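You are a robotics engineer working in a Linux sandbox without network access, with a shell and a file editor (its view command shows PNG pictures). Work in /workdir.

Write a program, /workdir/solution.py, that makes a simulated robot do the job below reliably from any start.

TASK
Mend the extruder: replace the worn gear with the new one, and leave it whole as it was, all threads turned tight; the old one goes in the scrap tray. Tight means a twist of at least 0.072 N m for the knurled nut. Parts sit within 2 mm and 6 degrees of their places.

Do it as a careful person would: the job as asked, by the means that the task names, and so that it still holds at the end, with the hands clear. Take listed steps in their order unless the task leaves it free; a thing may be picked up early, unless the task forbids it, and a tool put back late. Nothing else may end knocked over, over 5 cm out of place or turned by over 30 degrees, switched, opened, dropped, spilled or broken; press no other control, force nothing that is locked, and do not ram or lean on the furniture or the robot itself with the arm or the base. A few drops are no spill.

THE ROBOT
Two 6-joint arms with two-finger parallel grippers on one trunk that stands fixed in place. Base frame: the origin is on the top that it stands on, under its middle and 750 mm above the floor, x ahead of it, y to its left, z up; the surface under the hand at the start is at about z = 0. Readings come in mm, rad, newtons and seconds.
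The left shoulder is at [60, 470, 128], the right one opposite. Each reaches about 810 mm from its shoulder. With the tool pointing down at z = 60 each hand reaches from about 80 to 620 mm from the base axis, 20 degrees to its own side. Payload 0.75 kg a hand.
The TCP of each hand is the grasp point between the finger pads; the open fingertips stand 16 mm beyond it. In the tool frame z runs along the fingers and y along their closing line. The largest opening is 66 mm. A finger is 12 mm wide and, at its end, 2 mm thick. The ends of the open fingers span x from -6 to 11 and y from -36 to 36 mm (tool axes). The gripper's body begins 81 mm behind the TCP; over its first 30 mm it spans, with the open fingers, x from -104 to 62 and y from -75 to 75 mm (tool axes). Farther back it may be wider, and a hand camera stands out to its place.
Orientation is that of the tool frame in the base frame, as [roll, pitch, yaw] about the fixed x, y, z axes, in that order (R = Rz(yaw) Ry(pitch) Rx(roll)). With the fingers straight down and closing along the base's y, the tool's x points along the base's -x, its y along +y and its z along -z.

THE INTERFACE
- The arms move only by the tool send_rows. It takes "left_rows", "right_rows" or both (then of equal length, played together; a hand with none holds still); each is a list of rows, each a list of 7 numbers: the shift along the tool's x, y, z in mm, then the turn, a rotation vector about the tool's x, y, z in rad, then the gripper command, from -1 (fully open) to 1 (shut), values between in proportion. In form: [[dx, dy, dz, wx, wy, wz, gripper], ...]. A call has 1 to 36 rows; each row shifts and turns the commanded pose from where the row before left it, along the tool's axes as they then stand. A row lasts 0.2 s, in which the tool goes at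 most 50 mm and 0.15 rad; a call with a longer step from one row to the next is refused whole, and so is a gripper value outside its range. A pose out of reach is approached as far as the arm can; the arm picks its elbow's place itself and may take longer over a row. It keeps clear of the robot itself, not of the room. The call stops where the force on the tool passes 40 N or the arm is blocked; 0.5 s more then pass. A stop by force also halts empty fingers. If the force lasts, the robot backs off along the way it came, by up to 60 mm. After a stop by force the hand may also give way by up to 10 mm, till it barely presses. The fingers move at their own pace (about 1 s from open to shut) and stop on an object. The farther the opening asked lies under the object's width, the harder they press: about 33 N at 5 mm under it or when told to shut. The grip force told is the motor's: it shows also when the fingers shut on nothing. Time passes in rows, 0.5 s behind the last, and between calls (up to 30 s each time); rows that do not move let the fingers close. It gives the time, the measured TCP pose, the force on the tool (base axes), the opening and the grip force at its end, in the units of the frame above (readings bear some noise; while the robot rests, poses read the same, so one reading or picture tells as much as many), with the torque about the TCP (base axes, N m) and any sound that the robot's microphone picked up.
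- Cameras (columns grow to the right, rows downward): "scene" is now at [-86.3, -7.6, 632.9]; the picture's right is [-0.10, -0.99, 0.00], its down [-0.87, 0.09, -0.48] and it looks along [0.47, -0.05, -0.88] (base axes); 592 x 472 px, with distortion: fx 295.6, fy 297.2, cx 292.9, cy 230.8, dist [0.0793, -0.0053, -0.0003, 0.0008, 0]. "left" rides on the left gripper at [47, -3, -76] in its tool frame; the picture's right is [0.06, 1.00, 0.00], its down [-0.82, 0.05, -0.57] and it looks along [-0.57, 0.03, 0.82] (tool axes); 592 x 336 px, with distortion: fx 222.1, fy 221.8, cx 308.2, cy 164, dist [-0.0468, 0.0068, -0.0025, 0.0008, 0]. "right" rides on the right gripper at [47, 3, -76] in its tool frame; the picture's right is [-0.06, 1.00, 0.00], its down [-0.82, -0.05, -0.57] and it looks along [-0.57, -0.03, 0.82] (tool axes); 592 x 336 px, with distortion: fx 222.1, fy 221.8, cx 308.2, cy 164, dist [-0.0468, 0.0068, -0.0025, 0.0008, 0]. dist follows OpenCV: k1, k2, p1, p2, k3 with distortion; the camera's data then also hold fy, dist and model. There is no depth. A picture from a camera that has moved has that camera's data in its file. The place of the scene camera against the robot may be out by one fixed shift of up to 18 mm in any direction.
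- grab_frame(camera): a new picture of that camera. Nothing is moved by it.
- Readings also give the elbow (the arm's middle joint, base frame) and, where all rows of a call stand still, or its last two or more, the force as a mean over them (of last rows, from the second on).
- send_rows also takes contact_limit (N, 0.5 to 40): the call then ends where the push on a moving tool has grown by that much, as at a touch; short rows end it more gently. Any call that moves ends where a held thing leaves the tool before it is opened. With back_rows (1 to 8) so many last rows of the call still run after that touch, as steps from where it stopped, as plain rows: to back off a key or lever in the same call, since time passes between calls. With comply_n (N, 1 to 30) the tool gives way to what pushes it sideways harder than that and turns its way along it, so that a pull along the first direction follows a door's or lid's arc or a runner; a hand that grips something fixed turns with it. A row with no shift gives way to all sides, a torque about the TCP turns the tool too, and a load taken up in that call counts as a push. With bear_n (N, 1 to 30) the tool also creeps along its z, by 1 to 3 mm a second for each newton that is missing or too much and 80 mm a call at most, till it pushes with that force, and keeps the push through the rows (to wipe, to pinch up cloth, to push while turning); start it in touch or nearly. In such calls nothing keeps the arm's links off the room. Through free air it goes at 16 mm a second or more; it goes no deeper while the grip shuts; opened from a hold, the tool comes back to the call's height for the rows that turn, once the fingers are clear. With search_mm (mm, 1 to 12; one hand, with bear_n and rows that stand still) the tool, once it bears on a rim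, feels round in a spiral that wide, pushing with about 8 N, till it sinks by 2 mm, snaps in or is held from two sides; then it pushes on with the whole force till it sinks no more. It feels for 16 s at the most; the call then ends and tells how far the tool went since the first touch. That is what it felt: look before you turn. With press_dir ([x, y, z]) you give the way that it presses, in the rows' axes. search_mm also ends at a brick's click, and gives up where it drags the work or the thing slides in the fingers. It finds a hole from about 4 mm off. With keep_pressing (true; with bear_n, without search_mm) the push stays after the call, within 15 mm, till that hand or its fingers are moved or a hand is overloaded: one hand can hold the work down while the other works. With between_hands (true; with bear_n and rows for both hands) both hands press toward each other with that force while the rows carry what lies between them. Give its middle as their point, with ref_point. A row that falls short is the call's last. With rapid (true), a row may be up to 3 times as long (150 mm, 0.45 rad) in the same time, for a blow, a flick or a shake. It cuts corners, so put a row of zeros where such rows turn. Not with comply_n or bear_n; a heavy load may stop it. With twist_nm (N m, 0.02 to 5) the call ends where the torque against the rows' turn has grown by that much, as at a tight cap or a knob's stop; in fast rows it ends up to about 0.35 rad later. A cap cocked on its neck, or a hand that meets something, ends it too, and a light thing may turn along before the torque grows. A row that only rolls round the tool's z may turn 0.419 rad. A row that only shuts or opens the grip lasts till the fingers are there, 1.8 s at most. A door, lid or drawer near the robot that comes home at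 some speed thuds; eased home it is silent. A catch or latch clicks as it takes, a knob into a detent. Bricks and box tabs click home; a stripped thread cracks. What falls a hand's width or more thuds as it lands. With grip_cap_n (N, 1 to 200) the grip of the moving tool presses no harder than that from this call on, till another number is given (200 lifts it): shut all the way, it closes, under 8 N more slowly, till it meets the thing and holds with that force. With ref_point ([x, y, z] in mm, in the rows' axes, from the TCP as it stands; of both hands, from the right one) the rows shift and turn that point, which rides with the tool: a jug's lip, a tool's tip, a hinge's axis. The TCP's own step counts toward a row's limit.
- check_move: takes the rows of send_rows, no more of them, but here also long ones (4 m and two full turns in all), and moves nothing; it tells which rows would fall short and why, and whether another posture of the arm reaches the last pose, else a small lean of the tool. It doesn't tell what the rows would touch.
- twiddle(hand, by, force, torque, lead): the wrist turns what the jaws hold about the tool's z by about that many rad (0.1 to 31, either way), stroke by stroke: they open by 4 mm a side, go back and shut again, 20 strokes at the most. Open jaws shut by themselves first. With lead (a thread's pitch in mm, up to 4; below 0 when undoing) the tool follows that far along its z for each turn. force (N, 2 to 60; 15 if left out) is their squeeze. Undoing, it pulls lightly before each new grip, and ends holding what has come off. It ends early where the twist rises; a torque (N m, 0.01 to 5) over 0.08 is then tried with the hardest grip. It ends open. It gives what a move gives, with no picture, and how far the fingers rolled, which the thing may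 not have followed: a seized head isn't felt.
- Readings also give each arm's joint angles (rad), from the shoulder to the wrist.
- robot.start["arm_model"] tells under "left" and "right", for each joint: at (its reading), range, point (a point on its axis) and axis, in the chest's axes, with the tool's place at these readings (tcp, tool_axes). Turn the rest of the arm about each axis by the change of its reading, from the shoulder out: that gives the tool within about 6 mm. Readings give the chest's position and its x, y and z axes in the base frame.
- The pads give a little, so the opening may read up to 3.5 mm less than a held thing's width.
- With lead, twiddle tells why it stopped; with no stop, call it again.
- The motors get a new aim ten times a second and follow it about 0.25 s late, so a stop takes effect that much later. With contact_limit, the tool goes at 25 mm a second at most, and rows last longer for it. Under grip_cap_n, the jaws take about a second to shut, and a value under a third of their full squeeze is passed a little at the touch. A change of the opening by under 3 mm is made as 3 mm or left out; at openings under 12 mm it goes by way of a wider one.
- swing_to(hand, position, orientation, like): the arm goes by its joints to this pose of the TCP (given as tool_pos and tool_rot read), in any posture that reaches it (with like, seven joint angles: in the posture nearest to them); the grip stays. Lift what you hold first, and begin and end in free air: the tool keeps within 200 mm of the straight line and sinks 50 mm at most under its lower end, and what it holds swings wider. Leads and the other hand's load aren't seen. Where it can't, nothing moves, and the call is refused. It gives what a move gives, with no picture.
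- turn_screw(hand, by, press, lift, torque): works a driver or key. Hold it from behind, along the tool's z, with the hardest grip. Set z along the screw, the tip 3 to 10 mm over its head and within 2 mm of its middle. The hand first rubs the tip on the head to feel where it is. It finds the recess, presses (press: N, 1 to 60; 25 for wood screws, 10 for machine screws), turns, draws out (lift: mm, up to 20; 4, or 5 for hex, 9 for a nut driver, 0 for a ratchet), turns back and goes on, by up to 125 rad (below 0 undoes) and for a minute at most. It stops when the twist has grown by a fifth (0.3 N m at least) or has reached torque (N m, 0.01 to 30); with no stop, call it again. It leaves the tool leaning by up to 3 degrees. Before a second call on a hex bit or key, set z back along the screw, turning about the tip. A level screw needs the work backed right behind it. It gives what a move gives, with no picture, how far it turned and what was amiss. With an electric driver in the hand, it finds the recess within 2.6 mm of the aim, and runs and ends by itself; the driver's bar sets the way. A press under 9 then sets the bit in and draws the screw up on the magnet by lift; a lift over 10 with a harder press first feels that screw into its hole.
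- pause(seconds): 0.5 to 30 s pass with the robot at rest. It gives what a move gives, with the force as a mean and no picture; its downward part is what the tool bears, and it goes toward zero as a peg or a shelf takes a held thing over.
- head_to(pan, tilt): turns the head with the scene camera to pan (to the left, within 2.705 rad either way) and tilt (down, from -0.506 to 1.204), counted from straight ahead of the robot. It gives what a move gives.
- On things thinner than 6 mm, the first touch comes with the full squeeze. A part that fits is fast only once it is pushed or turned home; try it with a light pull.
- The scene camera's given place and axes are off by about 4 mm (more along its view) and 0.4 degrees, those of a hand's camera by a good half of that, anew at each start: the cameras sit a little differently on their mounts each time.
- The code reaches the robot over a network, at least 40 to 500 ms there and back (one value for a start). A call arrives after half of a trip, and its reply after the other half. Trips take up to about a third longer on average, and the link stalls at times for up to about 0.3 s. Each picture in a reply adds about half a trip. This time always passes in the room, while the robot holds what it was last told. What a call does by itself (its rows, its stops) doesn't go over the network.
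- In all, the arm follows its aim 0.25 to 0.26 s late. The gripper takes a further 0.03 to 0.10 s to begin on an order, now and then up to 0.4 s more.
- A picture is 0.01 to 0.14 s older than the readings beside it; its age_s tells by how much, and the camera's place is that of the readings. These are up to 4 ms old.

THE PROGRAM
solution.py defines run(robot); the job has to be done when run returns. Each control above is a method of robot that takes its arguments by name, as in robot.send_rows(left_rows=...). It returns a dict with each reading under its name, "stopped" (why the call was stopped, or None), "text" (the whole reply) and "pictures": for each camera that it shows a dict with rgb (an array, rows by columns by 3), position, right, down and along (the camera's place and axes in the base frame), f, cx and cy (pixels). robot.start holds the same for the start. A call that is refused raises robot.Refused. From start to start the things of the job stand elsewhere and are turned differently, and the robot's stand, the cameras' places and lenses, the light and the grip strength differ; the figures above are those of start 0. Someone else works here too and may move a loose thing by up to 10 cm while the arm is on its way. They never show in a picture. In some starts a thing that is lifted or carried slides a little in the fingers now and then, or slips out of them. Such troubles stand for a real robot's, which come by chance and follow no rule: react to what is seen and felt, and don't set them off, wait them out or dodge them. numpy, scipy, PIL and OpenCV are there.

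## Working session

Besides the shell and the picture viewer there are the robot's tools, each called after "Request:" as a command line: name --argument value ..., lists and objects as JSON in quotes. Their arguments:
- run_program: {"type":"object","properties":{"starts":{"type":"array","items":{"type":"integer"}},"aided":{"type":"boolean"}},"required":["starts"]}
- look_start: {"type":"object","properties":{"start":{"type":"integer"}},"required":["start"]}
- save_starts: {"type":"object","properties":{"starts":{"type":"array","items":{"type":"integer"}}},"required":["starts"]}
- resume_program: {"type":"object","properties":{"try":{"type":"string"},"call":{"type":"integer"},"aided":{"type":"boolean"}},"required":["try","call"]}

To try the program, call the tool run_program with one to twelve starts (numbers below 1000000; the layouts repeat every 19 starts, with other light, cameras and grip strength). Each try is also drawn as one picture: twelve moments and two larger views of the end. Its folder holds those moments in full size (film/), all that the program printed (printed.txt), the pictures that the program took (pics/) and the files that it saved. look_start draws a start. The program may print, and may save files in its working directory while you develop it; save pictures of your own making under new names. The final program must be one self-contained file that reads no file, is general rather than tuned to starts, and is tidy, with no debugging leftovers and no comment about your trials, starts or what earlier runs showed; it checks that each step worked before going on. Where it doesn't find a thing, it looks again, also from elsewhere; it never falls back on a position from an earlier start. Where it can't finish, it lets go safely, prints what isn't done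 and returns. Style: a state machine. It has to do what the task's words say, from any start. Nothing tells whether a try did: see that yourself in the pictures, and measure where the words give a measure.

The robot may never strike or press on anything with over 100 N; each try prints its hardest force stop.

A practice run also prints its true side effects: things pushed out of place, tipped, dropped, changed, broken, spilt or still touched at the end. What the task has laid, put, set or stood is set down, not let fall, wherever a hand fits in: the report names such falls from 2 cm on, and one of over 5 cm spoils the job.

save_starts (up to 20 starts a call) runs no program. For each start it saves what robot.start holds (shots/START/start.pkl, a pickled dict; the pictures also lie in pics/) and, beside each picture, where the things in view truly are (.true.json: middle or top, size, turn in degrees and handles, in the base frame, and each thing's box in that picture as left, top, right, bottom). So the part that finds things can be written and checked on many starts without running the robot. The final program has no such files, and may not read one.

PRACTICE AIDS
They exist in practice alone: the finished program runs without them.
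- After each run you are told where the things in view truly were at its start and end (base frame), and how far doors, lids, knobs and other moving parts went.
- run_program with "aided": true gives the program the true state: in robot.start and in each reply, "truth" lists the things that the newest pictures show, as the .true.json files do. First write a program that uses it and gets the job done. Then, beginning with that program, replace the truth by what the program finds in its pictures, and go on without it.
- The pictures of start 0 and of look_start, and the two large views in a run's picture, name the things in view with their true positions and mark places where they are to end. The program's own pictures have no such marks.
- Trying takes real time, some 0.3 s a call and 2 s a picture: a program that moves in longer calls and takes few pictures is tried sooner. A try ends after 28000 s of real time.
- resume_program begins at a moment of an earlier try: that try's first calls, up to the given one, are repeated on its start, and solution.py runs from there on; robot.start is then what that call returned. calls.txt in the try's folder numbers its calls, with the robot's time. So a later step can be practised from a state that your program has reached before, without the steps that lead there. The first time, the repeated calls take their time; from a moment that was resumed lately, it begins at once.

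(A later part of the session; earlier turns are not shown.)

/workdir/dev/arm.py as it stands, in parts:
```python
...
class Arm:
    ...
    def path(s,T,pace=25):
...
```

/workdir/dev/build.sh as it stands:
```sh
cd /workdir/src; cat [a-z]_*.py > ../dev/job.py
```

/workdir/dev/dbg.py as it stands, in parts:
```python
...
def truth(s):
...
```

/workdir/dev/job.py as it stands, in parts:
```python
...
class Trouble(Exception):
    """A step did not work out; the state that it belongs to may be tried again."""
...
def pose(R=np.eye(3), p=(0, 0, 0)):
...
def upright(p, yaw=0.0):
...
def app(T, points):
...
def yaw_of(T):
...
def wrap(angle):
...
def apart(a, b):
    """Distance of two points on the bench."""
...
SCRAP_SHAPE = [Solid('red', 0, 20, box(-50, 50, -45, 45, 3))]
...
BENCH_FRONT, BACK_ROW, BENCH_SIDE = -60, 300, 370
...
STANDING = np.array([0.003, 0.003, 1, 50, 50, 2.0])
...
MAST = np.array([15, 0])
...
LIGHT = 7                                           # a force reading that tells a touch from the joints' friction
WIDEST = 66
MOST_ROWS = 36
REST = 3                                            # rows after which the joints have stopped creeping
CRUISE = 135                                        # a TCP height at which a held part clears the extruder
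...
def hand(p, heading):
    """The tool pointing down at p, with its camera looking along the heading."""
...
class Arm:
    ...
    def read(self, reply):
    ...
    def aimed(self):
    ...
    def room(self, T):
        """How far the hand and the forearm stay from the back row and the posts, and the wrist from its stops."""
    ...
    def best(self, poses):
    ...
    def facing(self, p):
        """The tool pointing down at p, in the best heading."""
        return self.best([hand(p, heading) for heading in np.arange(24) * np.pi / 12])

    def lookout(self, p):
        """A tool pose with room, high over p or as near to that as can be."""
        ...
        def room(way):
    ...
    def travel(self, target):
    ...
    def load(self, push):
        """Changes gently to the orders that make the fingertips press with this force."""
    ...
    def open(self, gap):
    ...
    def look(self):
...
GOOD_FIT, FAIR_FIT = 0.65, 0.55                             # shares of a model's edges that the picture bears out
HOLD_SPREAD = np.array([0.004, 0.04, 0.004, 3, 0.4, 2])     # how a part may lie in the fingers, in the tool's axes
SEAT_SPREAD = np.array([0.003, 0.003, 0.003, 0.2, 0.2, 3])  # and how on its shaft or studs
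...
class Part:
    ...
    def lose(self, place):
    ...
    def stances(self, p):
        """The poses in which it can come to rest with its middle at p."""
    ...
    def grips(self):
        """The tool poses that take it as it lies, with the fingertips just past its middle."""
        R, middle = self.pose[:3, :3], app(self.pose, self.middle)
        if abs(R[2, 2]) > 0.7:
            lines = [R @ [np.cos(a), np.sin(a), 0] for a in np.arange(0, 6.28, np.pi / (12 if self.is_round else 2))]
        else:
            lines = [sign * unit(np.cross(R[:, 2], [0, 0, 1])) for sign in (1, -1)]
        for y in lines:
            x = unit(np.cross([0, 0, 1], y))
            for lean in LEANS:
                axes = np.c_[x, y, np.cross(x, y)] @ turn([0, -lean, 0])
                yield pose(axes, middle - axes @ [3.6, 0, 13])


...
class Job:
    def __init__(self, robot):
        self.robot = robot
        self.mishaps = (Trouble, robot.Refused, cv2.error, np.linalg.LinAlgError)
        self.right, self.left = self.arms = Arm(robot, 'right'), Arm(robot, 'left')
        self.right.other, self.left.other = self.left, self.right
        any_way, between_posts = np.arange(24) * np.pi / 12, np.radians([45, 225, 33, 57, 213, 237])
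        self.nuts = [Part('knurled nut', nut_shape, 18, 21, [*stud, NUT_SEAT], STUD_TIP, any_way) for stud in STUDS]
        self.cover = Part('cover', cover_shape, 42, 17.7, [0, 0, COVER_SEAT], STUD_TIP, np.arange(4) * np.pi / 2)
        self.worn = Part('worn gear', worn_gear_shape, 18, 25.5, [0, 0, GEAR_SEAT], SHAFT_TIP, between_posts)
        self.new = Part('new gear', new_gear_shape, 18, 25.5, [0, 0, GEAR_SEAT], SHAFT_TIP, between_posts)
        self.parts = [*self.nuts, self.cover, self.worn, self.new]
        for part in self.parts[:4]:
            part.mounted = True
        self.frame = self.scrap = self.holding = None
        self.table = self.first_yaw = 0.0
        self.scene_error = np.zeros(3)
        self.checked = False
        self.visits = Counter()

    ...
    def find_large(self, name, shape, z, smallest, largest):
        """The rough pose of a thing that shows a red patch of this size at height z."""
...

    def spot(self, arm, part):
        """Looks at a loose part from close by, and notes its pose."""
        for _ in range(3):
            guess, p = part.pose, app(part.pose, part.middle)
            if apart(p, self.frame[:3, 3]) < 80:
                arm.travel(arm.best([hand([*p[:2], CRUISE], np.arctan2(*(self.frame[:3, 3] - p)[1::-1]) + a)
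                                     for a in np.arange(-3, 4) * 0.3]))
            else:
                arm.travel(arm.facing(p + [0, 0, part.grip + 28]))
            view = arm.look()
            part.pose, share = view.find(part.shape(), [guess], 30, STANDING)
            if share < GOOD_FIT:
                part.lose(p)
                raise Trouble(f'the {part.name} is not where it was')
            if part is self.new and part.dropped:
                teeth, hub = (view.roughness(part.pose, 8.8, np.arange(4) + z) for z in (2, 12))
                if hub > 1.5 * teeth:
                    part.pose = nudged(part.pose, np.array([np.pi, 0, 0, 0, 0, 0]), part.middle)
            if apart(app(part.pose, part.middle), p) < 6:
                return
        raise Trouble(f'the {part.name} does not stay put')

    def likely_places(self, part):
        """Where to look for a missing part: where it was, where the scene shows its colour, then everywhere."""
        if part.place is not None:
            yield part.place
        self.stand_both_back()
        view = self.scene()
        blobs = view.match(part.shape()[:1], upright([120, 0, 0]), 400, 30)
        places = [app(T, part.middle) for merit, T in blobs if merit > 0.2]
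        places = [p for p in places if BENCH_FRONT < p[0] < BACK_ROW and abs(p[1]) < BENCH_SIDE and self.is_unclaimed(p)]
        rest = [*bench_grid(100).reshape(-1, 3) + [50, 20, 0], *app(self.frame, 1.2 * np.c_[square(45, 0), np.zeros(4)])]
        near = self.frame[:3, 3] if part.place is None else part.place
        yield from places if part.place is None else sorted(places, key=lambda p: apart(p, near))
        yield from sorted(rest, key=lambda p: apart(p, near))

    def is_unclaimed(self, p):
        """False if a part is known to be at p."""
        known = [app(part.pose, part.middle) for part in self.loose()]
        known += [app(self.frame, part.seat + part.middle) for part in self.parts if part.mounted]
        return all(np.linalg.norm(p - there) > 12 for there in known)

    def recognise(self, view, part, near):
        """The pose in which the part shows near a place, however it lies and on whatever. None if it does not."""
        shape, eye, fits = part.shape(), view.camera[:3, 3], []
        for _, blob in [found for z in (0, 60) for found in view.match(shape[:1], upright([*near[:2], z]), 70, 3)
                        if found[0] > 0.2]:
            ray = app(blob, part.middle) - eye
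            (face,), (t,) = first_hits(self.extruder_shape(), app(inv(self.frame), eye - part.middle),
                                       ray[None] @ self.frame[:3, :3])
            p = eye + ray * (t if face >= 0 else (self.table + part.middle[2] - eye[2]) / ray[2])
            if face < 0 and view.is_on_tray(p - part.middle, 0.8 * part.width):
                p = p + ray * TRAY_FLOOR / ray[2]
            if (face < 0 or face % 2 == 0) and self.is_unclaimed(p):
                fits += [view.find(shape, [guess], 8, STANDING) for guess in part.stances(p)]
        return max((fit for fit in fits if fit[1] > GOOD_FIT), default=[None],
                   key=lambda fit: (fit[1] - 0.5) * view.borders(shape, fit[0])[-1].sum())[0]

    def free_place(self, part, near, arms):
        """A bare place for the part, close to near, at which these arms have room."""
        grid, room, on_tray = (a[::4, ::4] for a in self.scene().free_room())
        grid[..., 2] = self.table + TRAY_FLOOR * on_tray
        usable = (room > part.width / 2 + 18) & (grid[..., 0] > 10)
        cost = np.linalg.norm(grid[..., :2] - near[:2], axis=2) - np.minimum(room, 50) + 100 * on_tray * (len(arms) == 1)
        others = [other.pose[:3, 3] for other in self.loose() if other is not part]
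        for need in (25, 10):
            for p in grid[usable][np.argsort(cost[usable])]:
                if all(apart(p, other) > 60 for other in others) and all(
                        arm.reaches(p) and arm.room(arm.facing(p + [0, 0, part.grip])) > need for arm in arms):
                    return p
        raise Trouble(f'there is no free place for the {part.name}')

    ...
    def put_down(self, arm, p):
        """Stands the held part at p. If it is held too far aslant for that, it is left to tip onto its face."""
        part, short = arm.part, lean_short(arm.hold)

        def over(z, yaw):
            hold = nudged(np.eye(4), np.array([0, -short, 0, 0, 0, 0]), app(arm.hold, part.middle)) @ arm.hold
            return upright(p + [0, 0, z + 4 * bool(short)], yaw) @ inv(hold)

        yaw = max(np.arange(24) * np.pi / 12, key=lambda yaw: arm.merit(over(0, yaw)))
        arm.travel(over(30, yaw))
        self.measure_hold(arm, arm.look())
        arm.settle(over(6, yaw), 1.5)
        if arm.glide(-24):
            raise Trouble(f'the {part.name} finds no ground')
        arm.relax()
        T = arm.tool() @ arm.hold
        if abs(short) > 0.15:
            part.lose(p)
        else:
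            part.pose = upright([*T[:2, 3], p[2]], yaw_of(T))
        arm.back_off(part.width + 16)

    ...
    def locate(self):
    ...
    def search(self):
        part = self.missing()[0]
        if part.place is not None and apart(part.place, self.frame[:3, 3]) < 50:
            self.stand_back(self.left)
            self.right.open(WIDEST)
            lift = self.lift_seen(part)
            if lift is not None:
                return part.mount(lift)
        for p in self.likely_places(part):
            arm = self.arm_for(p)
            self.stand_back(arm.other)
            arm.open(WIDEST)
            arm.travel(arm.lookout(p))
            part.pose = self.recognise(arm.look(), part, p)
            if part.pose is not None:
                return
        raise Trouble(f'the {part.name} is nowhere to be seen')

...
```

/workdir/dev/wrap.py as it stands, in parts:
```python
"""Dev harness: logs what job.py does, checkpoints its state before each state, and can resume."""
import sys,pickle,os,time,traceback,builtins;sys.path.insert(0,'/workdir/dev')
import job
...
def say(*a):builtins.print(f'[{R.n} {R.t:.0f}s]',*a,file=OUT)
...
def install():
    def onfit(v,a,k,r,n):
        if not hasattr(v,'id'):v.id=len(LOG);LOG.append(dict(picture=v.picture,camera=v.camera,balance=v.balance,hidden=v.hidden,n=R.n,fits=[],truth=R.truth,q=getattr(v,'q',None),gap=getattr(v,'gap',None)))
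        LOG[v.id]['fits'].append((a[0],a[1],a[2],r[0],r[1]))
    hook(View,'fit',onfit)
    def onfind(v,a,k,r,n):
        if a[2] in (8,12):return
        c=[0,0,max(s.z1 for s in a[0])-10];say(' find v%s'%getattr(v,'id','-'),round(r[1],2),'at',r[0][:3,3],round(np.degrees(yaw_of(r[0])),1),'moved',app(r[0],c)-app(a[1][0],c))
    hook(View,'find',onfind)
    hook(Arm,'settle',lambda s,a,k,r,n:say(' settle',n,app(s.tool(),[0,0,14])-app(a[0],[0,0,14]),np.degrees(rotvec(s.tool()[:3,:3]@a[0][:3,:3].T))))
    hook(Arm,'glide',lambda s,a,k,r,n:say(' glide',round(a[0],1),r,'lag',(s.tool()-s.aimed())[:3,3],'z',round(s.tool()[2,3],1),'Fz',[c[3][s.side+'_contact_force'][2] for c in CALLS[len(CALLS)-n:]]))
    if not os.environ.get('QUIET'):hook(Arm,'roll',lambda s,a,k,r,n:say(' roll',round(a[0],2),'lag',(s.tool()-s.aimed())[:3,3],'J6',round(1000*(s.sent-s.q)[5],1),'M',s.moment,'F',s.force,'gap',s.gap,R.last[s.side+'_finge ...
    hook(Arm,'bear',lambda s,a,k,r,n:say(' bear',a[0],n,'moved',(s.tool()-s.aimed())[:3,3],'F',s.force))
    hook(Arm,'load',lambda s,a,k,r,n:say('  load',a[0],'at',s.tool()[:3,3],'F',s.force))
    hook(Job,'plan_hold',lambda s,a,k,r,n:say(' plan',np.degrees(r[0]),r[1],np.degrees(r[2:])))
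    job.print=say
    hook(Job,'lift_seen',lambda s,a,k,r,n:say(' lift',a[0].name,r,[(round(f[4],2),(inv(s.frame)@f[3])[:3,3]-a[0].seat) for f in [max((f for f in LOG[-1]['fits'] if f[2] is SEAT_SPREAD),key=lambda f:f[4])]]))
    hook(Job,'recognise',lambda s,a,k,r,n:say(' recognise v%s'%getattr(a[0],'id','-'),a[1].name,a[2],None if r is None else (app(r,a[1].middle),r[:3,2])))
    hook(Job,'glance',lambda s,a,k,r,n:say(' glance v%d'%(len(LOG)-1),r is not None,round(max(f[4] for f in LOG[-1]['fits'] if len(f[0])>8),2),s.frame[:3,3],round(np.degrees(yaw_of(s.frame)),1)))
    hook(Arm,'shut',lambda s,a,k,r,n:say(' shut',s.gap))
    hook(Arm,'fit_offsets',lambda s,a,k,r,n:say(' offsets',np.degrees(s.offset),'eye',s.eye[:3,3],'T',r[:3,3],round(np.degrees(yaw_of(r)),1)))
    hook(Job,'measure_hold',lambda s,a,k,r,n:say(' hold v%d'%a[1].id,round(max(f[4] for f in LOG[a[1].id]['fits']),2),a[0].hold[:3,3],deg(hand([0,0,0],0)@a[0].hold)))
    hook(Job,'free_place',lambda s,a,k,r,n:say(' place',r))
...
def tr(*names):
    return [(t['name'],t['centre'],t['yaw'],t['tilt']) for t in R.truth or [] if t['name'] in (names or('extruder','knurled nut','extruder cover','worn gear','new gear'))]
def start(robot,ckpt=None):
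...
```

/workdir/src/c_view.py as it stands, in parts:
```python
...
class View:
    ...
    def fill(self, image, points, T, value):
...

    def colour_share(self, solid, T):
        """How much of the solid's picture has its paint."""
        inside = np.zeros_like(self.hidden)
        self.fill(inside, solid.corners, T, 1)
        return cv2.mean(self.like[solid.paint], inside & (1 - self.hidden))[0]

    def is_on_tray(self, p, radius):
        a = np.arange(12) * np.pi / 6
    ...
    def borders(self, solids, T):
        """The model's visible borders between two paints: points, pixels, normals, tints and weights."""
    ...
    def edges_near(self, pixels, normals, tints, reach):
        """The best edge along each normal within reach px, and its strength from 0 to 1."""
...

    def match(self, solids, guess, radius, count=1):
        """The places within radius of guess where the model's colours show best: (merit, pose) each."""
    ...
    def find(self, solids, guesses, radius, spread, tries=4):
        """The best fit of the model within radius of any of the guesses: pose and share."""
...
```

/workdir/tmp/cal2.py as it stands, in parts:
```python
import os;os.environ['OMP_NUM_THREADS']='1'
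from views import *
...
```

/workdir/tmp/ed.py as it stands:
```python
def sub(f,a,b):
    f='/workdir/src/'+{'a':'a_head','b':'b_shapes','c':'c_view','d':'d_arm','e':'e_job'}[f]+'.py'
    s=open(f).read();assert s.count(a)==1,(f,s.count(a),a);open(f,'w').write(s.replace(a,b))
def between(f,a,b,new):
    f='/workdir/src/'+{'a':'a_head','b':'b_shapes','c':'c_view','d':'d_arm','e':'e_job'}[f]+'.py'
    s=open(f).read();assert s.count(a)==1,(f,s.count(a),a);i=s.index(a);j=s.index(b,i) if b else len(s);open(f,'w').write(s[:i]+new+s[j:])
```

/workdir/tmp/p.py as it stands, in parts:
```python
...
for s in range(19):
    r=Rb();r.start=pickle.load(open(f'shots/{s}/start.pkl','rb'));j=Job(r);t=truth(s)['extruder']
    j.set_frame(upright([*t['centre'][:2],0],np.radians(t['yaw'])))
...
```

```bash
cd /workdir/tmp; python3 - <<'E'
from ed import *
between('c',"    def colour_share(self","    def is_on_tray","")
sub('c',"    def match(self",'''    def likeness(self, solids, T):
        """How surely a small part shows at T, by sharp edges and by its colour: 1 and more is sure. Also its edges' count."""
        _, pixels, normals, tints, weights = self.borders(solids, T)
        if weights.sum() < 25:
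            return 0.0, 0
        seen, strength = self.edges_near(pixels, normals, tints, 2)
        sharp = np.average((np.linalg.norm(seen - pixels, axis=1) < 0.8) * strength ** 2, weights=weights)
        inside = np.zeros_like(self.hidden)
        self.fill(inside, solids[0].corners, T, 1)
        around = cv2.dilate(inside, np.ones((9, 9), np.uint8)) - cv2.dilate(inside, np.ones((3, 3), np.uint8))
        within, without = (cv2.mean(self.like[solids[0].paint], mask & (1 - self.hidden))[0] for mask in (inside, around))
        return sharp + (within - without) / 2, weights.sum()

    def match(self''')
sub('e',"HOLD_SPREAD = ","LIKE_ENOUGH = 0.8                                           # the likeness at which a small part counts as seen\nHOLD_SPREAD = ")
between('e',"    def spot(self","            if part is self.new and",'''    def look_closely(self, arm, p, headings):
        """A view of a loose part whose middle is at p, from the best of these headings."""
        z = CRUISE if apart(p, self.frame[:3, 3]) < 80 else p[2] + 50
        T = arm.best([hand([*p[:2], z], heading) for heading in headings])
        arm.travel(T if arm.room(T) > 0 else arm.lookout(p))
        return arm.look()

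    def spot(self, arm, part):
        """Looks at a loose part from close by, and notes its pose."""
        for _ in range(3):
            p = app(part.pose, part.middle)
            view = self.look_closely(arm, p, ALL_ROUND)
            part.pose, _ = view.find(part.shape(), [part.pose], 30, STANDING)
            if view.likeness(part.shape(), part.pose)[0] < LIKE_ENOUGH:
                part.lose(p)
                raise Trouble(f'the {part.name} is not where it was')
''')
between('e',"    def recognise(self","            ray = app(blob",'''    def recognise(self, view, part, near, radius):
        """The pose in which the part shows near a place, however it lies and on whatever. None if it does not."""
        shape, eye, poses = part.shape(), view.camera[:3, 3], []
        guesses = [upright(near - part.middle)] if radius < 20 else [upright([*near[:2], z]) for z in (0, 60)]
        for blob in [T for guess in guesses for merit, T in view.match(shape[:1], guess, radius, 3) if merit > 0.25]:
''')
between('e',"            if (face < 0 or face % 2 == 0)","    def free_place",'''            if (face < 0 or face % 2 == 0) and self.is_unclaimed(p) and apart(p, near) < 2 * radius:
                poses += [view.find(shape, [guess], 8, STANDING)[0] for guess in part.stances(p)]
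        rated = [(*view.likeness(shape, T), T) for T in poses]
        rated = [((likeness - 0.6) * edges, T) for likeness, edges, T in rated if likeness > LIKE_ENOUGH + 0.05]
        return max(rated, key=lambda rating: rating[0])[1] if rated else None

''')
between('e',"    def is_unclaimed(self","        known = [",'''    def is_unclaimed(self, p):
        """True if p is over the open bench, and no part is known to be there."""
        if not (BENCH_FRONT < p[0] < BACK_ROW - 25 and abs(p[1]) < BENCH_SIDE and apart(p, MAST) > 55):
            return False
''')
sub('e',"        places = [p for p in places if BENCH_FRONT < p[0] < BACK_ROW and abs(p[1]) < BENCH_SIDE and self.is_unclaimed(p)]\n","        places = [p for p in places if self.is_unclaimed(p)]\n")
between('e',"            part.pose = self.recognise(arm.look(), part, p)","        raise Trouble(f'the {part.name} is nowhere",'''            T = self.recognise(arm.look(), part, p, 70)
            if T is not None:
                p = app(T, part.middle)
                view = self.look_closely(arm, p, yaw_of(arm.aimed()) + ALL_ROUND[3:-2])
                part.pose = self.recognise(view, part, p, 4)
                if part.pose is not None:
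                    return
''')
sub('e',"        any_way, between_posts = np.arange(24) * np.pi / 12, np.radians([45, 225, 33, 57, 213, 237])","        between_posts = np.radians([45, 225, 33, 57, 213, 237])")
sub('e',"STUD_TIP, any_way)","STUD_TIP, ALL_ROUND)")
sub('e',"for a in np.arange(0, 6.28, np.pi / (12 if self.is_round else 2))]","for a in (ALL_ROUND if self.is_round else self.yaws)]")
sub('e',"max(np.arange(24) * np.pi / 12, key","max(ALL_ROUND, key")
sub('d',"for heading in np.arange(24) * np.pi / 12]","for heading in ALL_ROUND]")
sub('d',"WIDEST = 66\n","WIDEST = 66\nALL_ROUND = np.arange(24) * np.pi / 12\n")
s=open('../dev/wrap.py').read()
s=s.replace("None if r is None else (app(r,a[1].middle),r[:3,2])))","None if r is None else (app(r,a[1].middle),r[:3,2],np.round(a[0].likeness(a[1].shape(),r),2))))")
s=s.replace("        if a[2] in (8,12):return\n","        if a[2] in (8,12):return\n        if len(a[0])<5:say(' like',np.round(v.likeness(a[0],r[0]),2))\n")
open('../dev/wrap.py','w').write(s)
E
cd ..; sh dev/build.sh; cat > tmp/sc2.py <<'E'
"""offline: find_large + new gear blob rank on saved starts"""
import os;os.environ['OMP_NUM_THREADS']='1'
import sys;sys.path.insert(0,'/workdir/dev')
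from dbg import *
class R:
    class Refused(Exception):pass
    def grab_frame(s,camera):return s.start
for d in sorted(glob.glob('/workdir/shots/*'),key=lambda d:int(d.split('/')[-1]))[:int(sys.argv[1])]:
    s=int(d.split('/')[-1]);r=R();r.start=pickle.load(open(d+'/start.pkl','rb'));j=Job(r);j.stand_both_back=lambda:0;T=truth(s)
    try:
        j.locate();e=j.frame[:2,3]-T['extruder']['centre'][:2];tr=j.find_large('tray',SCRAP_SHAPE,15,5000,14000)
        j.scene_error=np.r_[e,0]
        P=[p for p,_ in zip(j.likely_places(j.new),range(3))]
        print(s,e,round(np.degrees(wrap(yaw_of(j.frame)-np.radians(T['extruder']['yaw'])))),[round(apart(p,T['new gear']['centre'])) for p in P])
    except Exception as x:print(s,repr(x))
E
time python3 tmp/sc2.py 20
```

```text
0 [13.06 -1.61] 0 [12, 264, 211]
1 [-1.03 -7.42] 0 [7, 300, 200]
2 [ -1.87 -11.84] 0 [6, 297, 197]
3 [-7.09 -2.46] -1 [9, 381, 373]
4 [ 4.18 11.31] 1 [3, 311, 359]
5 [ -0.82 -12.42] 0 [9, 275, 177]
6 [-9.6   4.01] 0 [251, 195, 303]
7 [19.09  3.76] 0 [6, 192, 292]
8 [ 10.3  -10.22] 0 [285, 227, 329]
9 [12.48  2.88] 1 [7, 227, 201]
10 [19.73 -6.38] 1 [10, 8, 314]
11 [ 2.29 -4.34] -1 [8, 199, 237]
12 [20.83  5.61] 1 [10, 286, 291]
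13 [17.21 -3.19] 0 [9, 301, 212]
14 [13.99 -3.29] -1 [8, 16, 210]
15 [-3.79  4.3 ] -1 [5, 194, 202]
16 [12.69 -8.41] -1 [298, 199, 180]
17 [  9.68 -14.07] 0 [7, 267, 240]
18 [ 6.32 -9.6 ] 0 [3, 234, 205]
real	0m19.881s
user	0m19.463s
sys	0m0.264s
```

```bash
cd /workdir; ls; wc -l src/*.py
```

```text
dev
pics
runs
shots
solution.py
src
start0
tmp
   88 src/a_head.py
  124 src/b_shapes.py
  239 src/c_view.py
  400 src/d_arm.py
  887 src/e_job.py
 1738 total
```

```bash
cd /workdir; cat src/a_head.py src/b_shapes.py
```

```text
"""Mends the extruder: the worn gear is swapped for the new one and goes in the scrap tray.

The job is a state machine (class Job). Each state looks, acts, checks the outcome and names
the next state. Things are found by fitting small solid models to the edges in a picture.
Lengths are in mm, angles in rad, and a pose is a 4 x 4 matrix in the base frame.
"""
from collections import Counter
from contextlib import suppress

import cv2
import numpy as np
from scipy.optimize import least_squares
from scipy.spatial.transform import Rotation


class Trouble(Exception):
    """A step did not work out; the state that it belongs to may be tried again."""


class Slipped(Trouble):
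    """The part has left the fingers."""


# ---------------------------------------------------------------- poses

def turn(vector):
    return Rotation.from_rotvec(vector).as_matrix()


def rotvec(R):
    return Rotation.from_matrix(R).as_rotvec()


def pose(R=np.eye(3), p=(0, 0, 0)):
    T = np.eye(4)
    T[:3, :3], T[:3, 3] = R, p
    return T


def upright(p, yaw=0.0):
    return pose(turn([0, 0, yaw]), p)


def shift(x=0.0, y=0.0, z=0.0):
    return pose(p=(x, y, z))


def inv(T):
    return pose(T[:3, :3].T, -T[:3, :3].T @ T[:3, 3])


def app(T, points):
    return np.asarray(points) @ T[:3, :3].T + T[:3, 3]


def yaw_of(T):
    return np.arctan2(-T[0, 1], T[1, 1])


def wrap(angle):
    return (angle + np.pi) % (2 * np.pi) - np.pi


def unit(vectors):
    return vectors / np.maximum(np.linalg.norm(vectors, axis=-1, keepdims=True), 1e-9)


def apart(a, b):
    """Distance of two points on the bench."""
    return float(np.hypot(a[0] - b[0], a[1] - b[1]))


def nudged(T, x, centre):
    """T turned by x[:3] about its own point centre, and shifted by x[3:] along its own axes."""
    R = turn(x[:3])
    return T @ pose(R, x[3:] + centre - R @ centre)


def robust_fit(residuals, x, weights, spread, reach):
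    """Gauss-Newton steps on six pose numbers; spread is their prior, reach the search range in px."""
    for _ in range(3):
        r = residuals(x)
        J = np.array([(residuals(x + d) - r) / d.sum() for d in np.diag([1e-4] * 3 + [1e-2] * 3)]).T
        w = weights / (1 + (5 * r / reach) ** 2) / (reach / 3) ** 2
        x = x - np.linalg.solve(J.T @ (w[:, None] * J) + np.diag(spread ** -2.0), J.T @ (w * r) + x / spread ** 2)
    return x


# ---------------------------------------------------------------- shapes

class Solid:
    """An upright convex prism or cylinder. Paint 'any' hides things, but gives no edges itself."""

    def __init__(self, paint, z0, z1, outline=None, disc=None, wall=None, weight=1.0):
        self.paint, self.wall, self.weight = paint, wall or paint, weight
        self.z0, self.z1, self.disc = z0, z1, disc
        if disc is not None:
            a = np.arange(20) * np.pi / 10
            outline = np.array(disc[:2]) + 1.006 * disc[2] * np.c_[np.cos(a), np.sin(a)]
        self.outline = np.array(outline, float)
        along = unit(np.roll(self.outline, -1, 0) - self.outline)
        out = np.c_[along[:, 1], -along[:, 0]]
        walls = np.c_[out, np.zeros(len(out)), -(out * self.outline).sum(1)]
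        self.planes = np.vstack([walls, [0, 0, 1, -z1], [0, 0, -1, z0]])
        self.corners = np.vstack([np.c_[self.outline, np.full(len(out), z)] for z in (z0, z1)])

    def edges(self, eye):
        """Points on the edges as seen from eye, and the edges' directions there."""
        points, directions, lines = [], [], []
        if self.disc is None:
            uprights = self.outline
            for a, b in zip(self.outline, np.roll(self.outline, -1, 0)):
                lines += [(np.r_[a, z], np.r_[b, z]) for z in (self.z0, self.z1)]
        else:
            middle, radius = np.array(self.disc[:2], float), self.disc[2]
            a = np.linspace(0, 2 * np.pi, int(10 + 3 * radius), endpoint=False)
            for z in (self.z0, self.z1):
                points.append(np.c_[middle + radius * np.c_[np.cos(a), np.sin(a)], z + 0 * a])
                directions.append(np.c_[-np.sin(a), np.cos(a), 0 * a])
            d = eye[:2] - middle
            a = np.arctan2(d[1], d[0]) + np.array([1, -1]) * np.arccos(radius / max(np.hypot(*d), radius))
            uprights = middle + radius * np.c_[np.cos(a), np.sin(a)]
        lines += [(np.r_[u, self.z0], np.r_[u, self.z1]) for u in uprights]
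        for a, b in lines:
            n = max(1, int(np.linalg.norm(b - a) / 2.2))
            points.append(np.linspace(a, b, n + 2)[1:-1])
            directions.append(np.tile(unit(b - a), (n, 1)))
        return np.vstack(points), np.vstack(directions)


def box(x0, x1, y0, y1, cut=0.0):
    if not cut:
        return [[x0, y0], [x1, y0], [x1, y1], [x0, y1]]
    return [[x0 + cut, y0], [x1 - cut, y0], [x1, y0 + cut], [x1, y1 - cut],
            [x1 - cut, y1], [x0 + cut, y1], [x0, y1 - cut], [x0, y0 + cut]]


def square(half, cut):
    return box(-half, half, -half, half, cut)


# The extruder's frame stands on the bench under the shaft, x along the foot's long side.
STUDS = (np.array([15.5, 15.5]), np.array([-15.5, -15.5]))
STUD_TIP = 91.0
SHAFT_TIP = 81.0
GEAR_SEAT = 54.0
COVER_SEAT = 73.2
NUT_SEAT = 82.2
THREAD_LENGTH = 4.5
THREAD_PITCH = 0.8
TRAY_FLOOR = 4.0


def spot_on(paint, z, x, y, radius, weight=1.0):
    return Solid(paint, z - 0.1, z + 0.05, disc=(x, y, radius), weight=weight)


def nut_shape(x=0.0, y=0.0, z=0.0):
    return [Solid('dark', z, z + 14.3, disc=(x, y, 8.5)), spot_on('ring', z + 14.3, x, y, 4.3)]


def new_gear_shape(x=0.0, y=0.0, z=0.0):
    return [Solid('brass', z + 0.5, z + 18, disc=(x, y, 8.87), wall='sheen'), spot_on('hole', z + 18, x, y, 2.7)]


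def worn_gear_shape(x=0.0, y=0.0, z=0.0):
    return [Solid('grey', z + 2, z + 18, disc=(x, y, 9.05)), spot_on('bore', z + 18, x, y, 3.0)]


def cover_shape(x=0.0, y=0.0, z=0.0):
    plate = Solid('red', z + 0.3, z + 8.8, np.array(square(20.9, 2)) + [x, y])
    return [plate] + [spot_on('hole', z + 8.8, x + u, y + v, 2.7, 0.3) for u, v in ((0, 0), *STUDS)]


def body_shape():
    """The extruder without the parts that come off."""
    solids = [Solid('steel', 0, 10.3, box(-45, 45, -35, 35), wall='shade', weight=0.5),
              Solid('steel', 10.3, 18, square(26, 1.5), weight=0),
              Solid('steel', 18, 50.5, square(21, 4), weight=0),
              Solid('red', 50.5, 53.3, square(20.9, 1.8)),
              Solid('red', 55.8, 61.5, box(-43.2, -5.8, 22, 28.1), weight=0.5),
              Solid('bright', 56, 61, disc=(-3, 17, 6.45), weight=0.5),
              Solid('any', 53.3, 62, box(-33, -15, 3, 13), weight=0),
              Solid('any', 53.3, SHAFT_TIP, disc=(0, 0, 3.2), weight=0)]
    for x, y in STUDS:
        solids += [Solid('red', 53.3, COVER_SEAT, disc=(x, y, 4.05)),
                   Solid('bright', COVER_SEAT, STUD_TIP - 1, disc=(x, y, 2.5), weight=0.5)]
    return solids


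SCRAP_SHAPE = [Solid('red', 0, 20, box(-50, 50, -45, 45, 3))]


def first_hits(solids, eye, rays):
    """For the rays eye + t * ray: the face met first (2k: top of solid k, 2k + 1: its wall, -1: none), and t."""
    face, depth = np.full(len(rays), -1), np.full(len(rays), np.inf)
    for k, solid in enumerate(solids):
        slope = rays @ solid.planes[:, :3].T
        slope[np.abs(slope) < 1e-9] = 1e-9
        t = -(solid.planes[:, :3] @ eye + solid.planes[:, 3]) / slope
        entries = np.where(slope < 0, t, 0)
        enter, leave = entries.max(1), np.where(slope > 0, t, np.inf).min(1)
        hit = (enter < leave) & (enter < depth)
        face[hit], depth[hit] = 2 * k + (entries[hit, -2] < enter[hit]), enter[hit]
    return face, depth


def distance_to(solids, points):
    """About how far the nearest of the points stays from the solids."""
    return min((points @ solid.planes[:, :3].T + solid.planes[:, 3]).max(1).min() for solid in solids)
```

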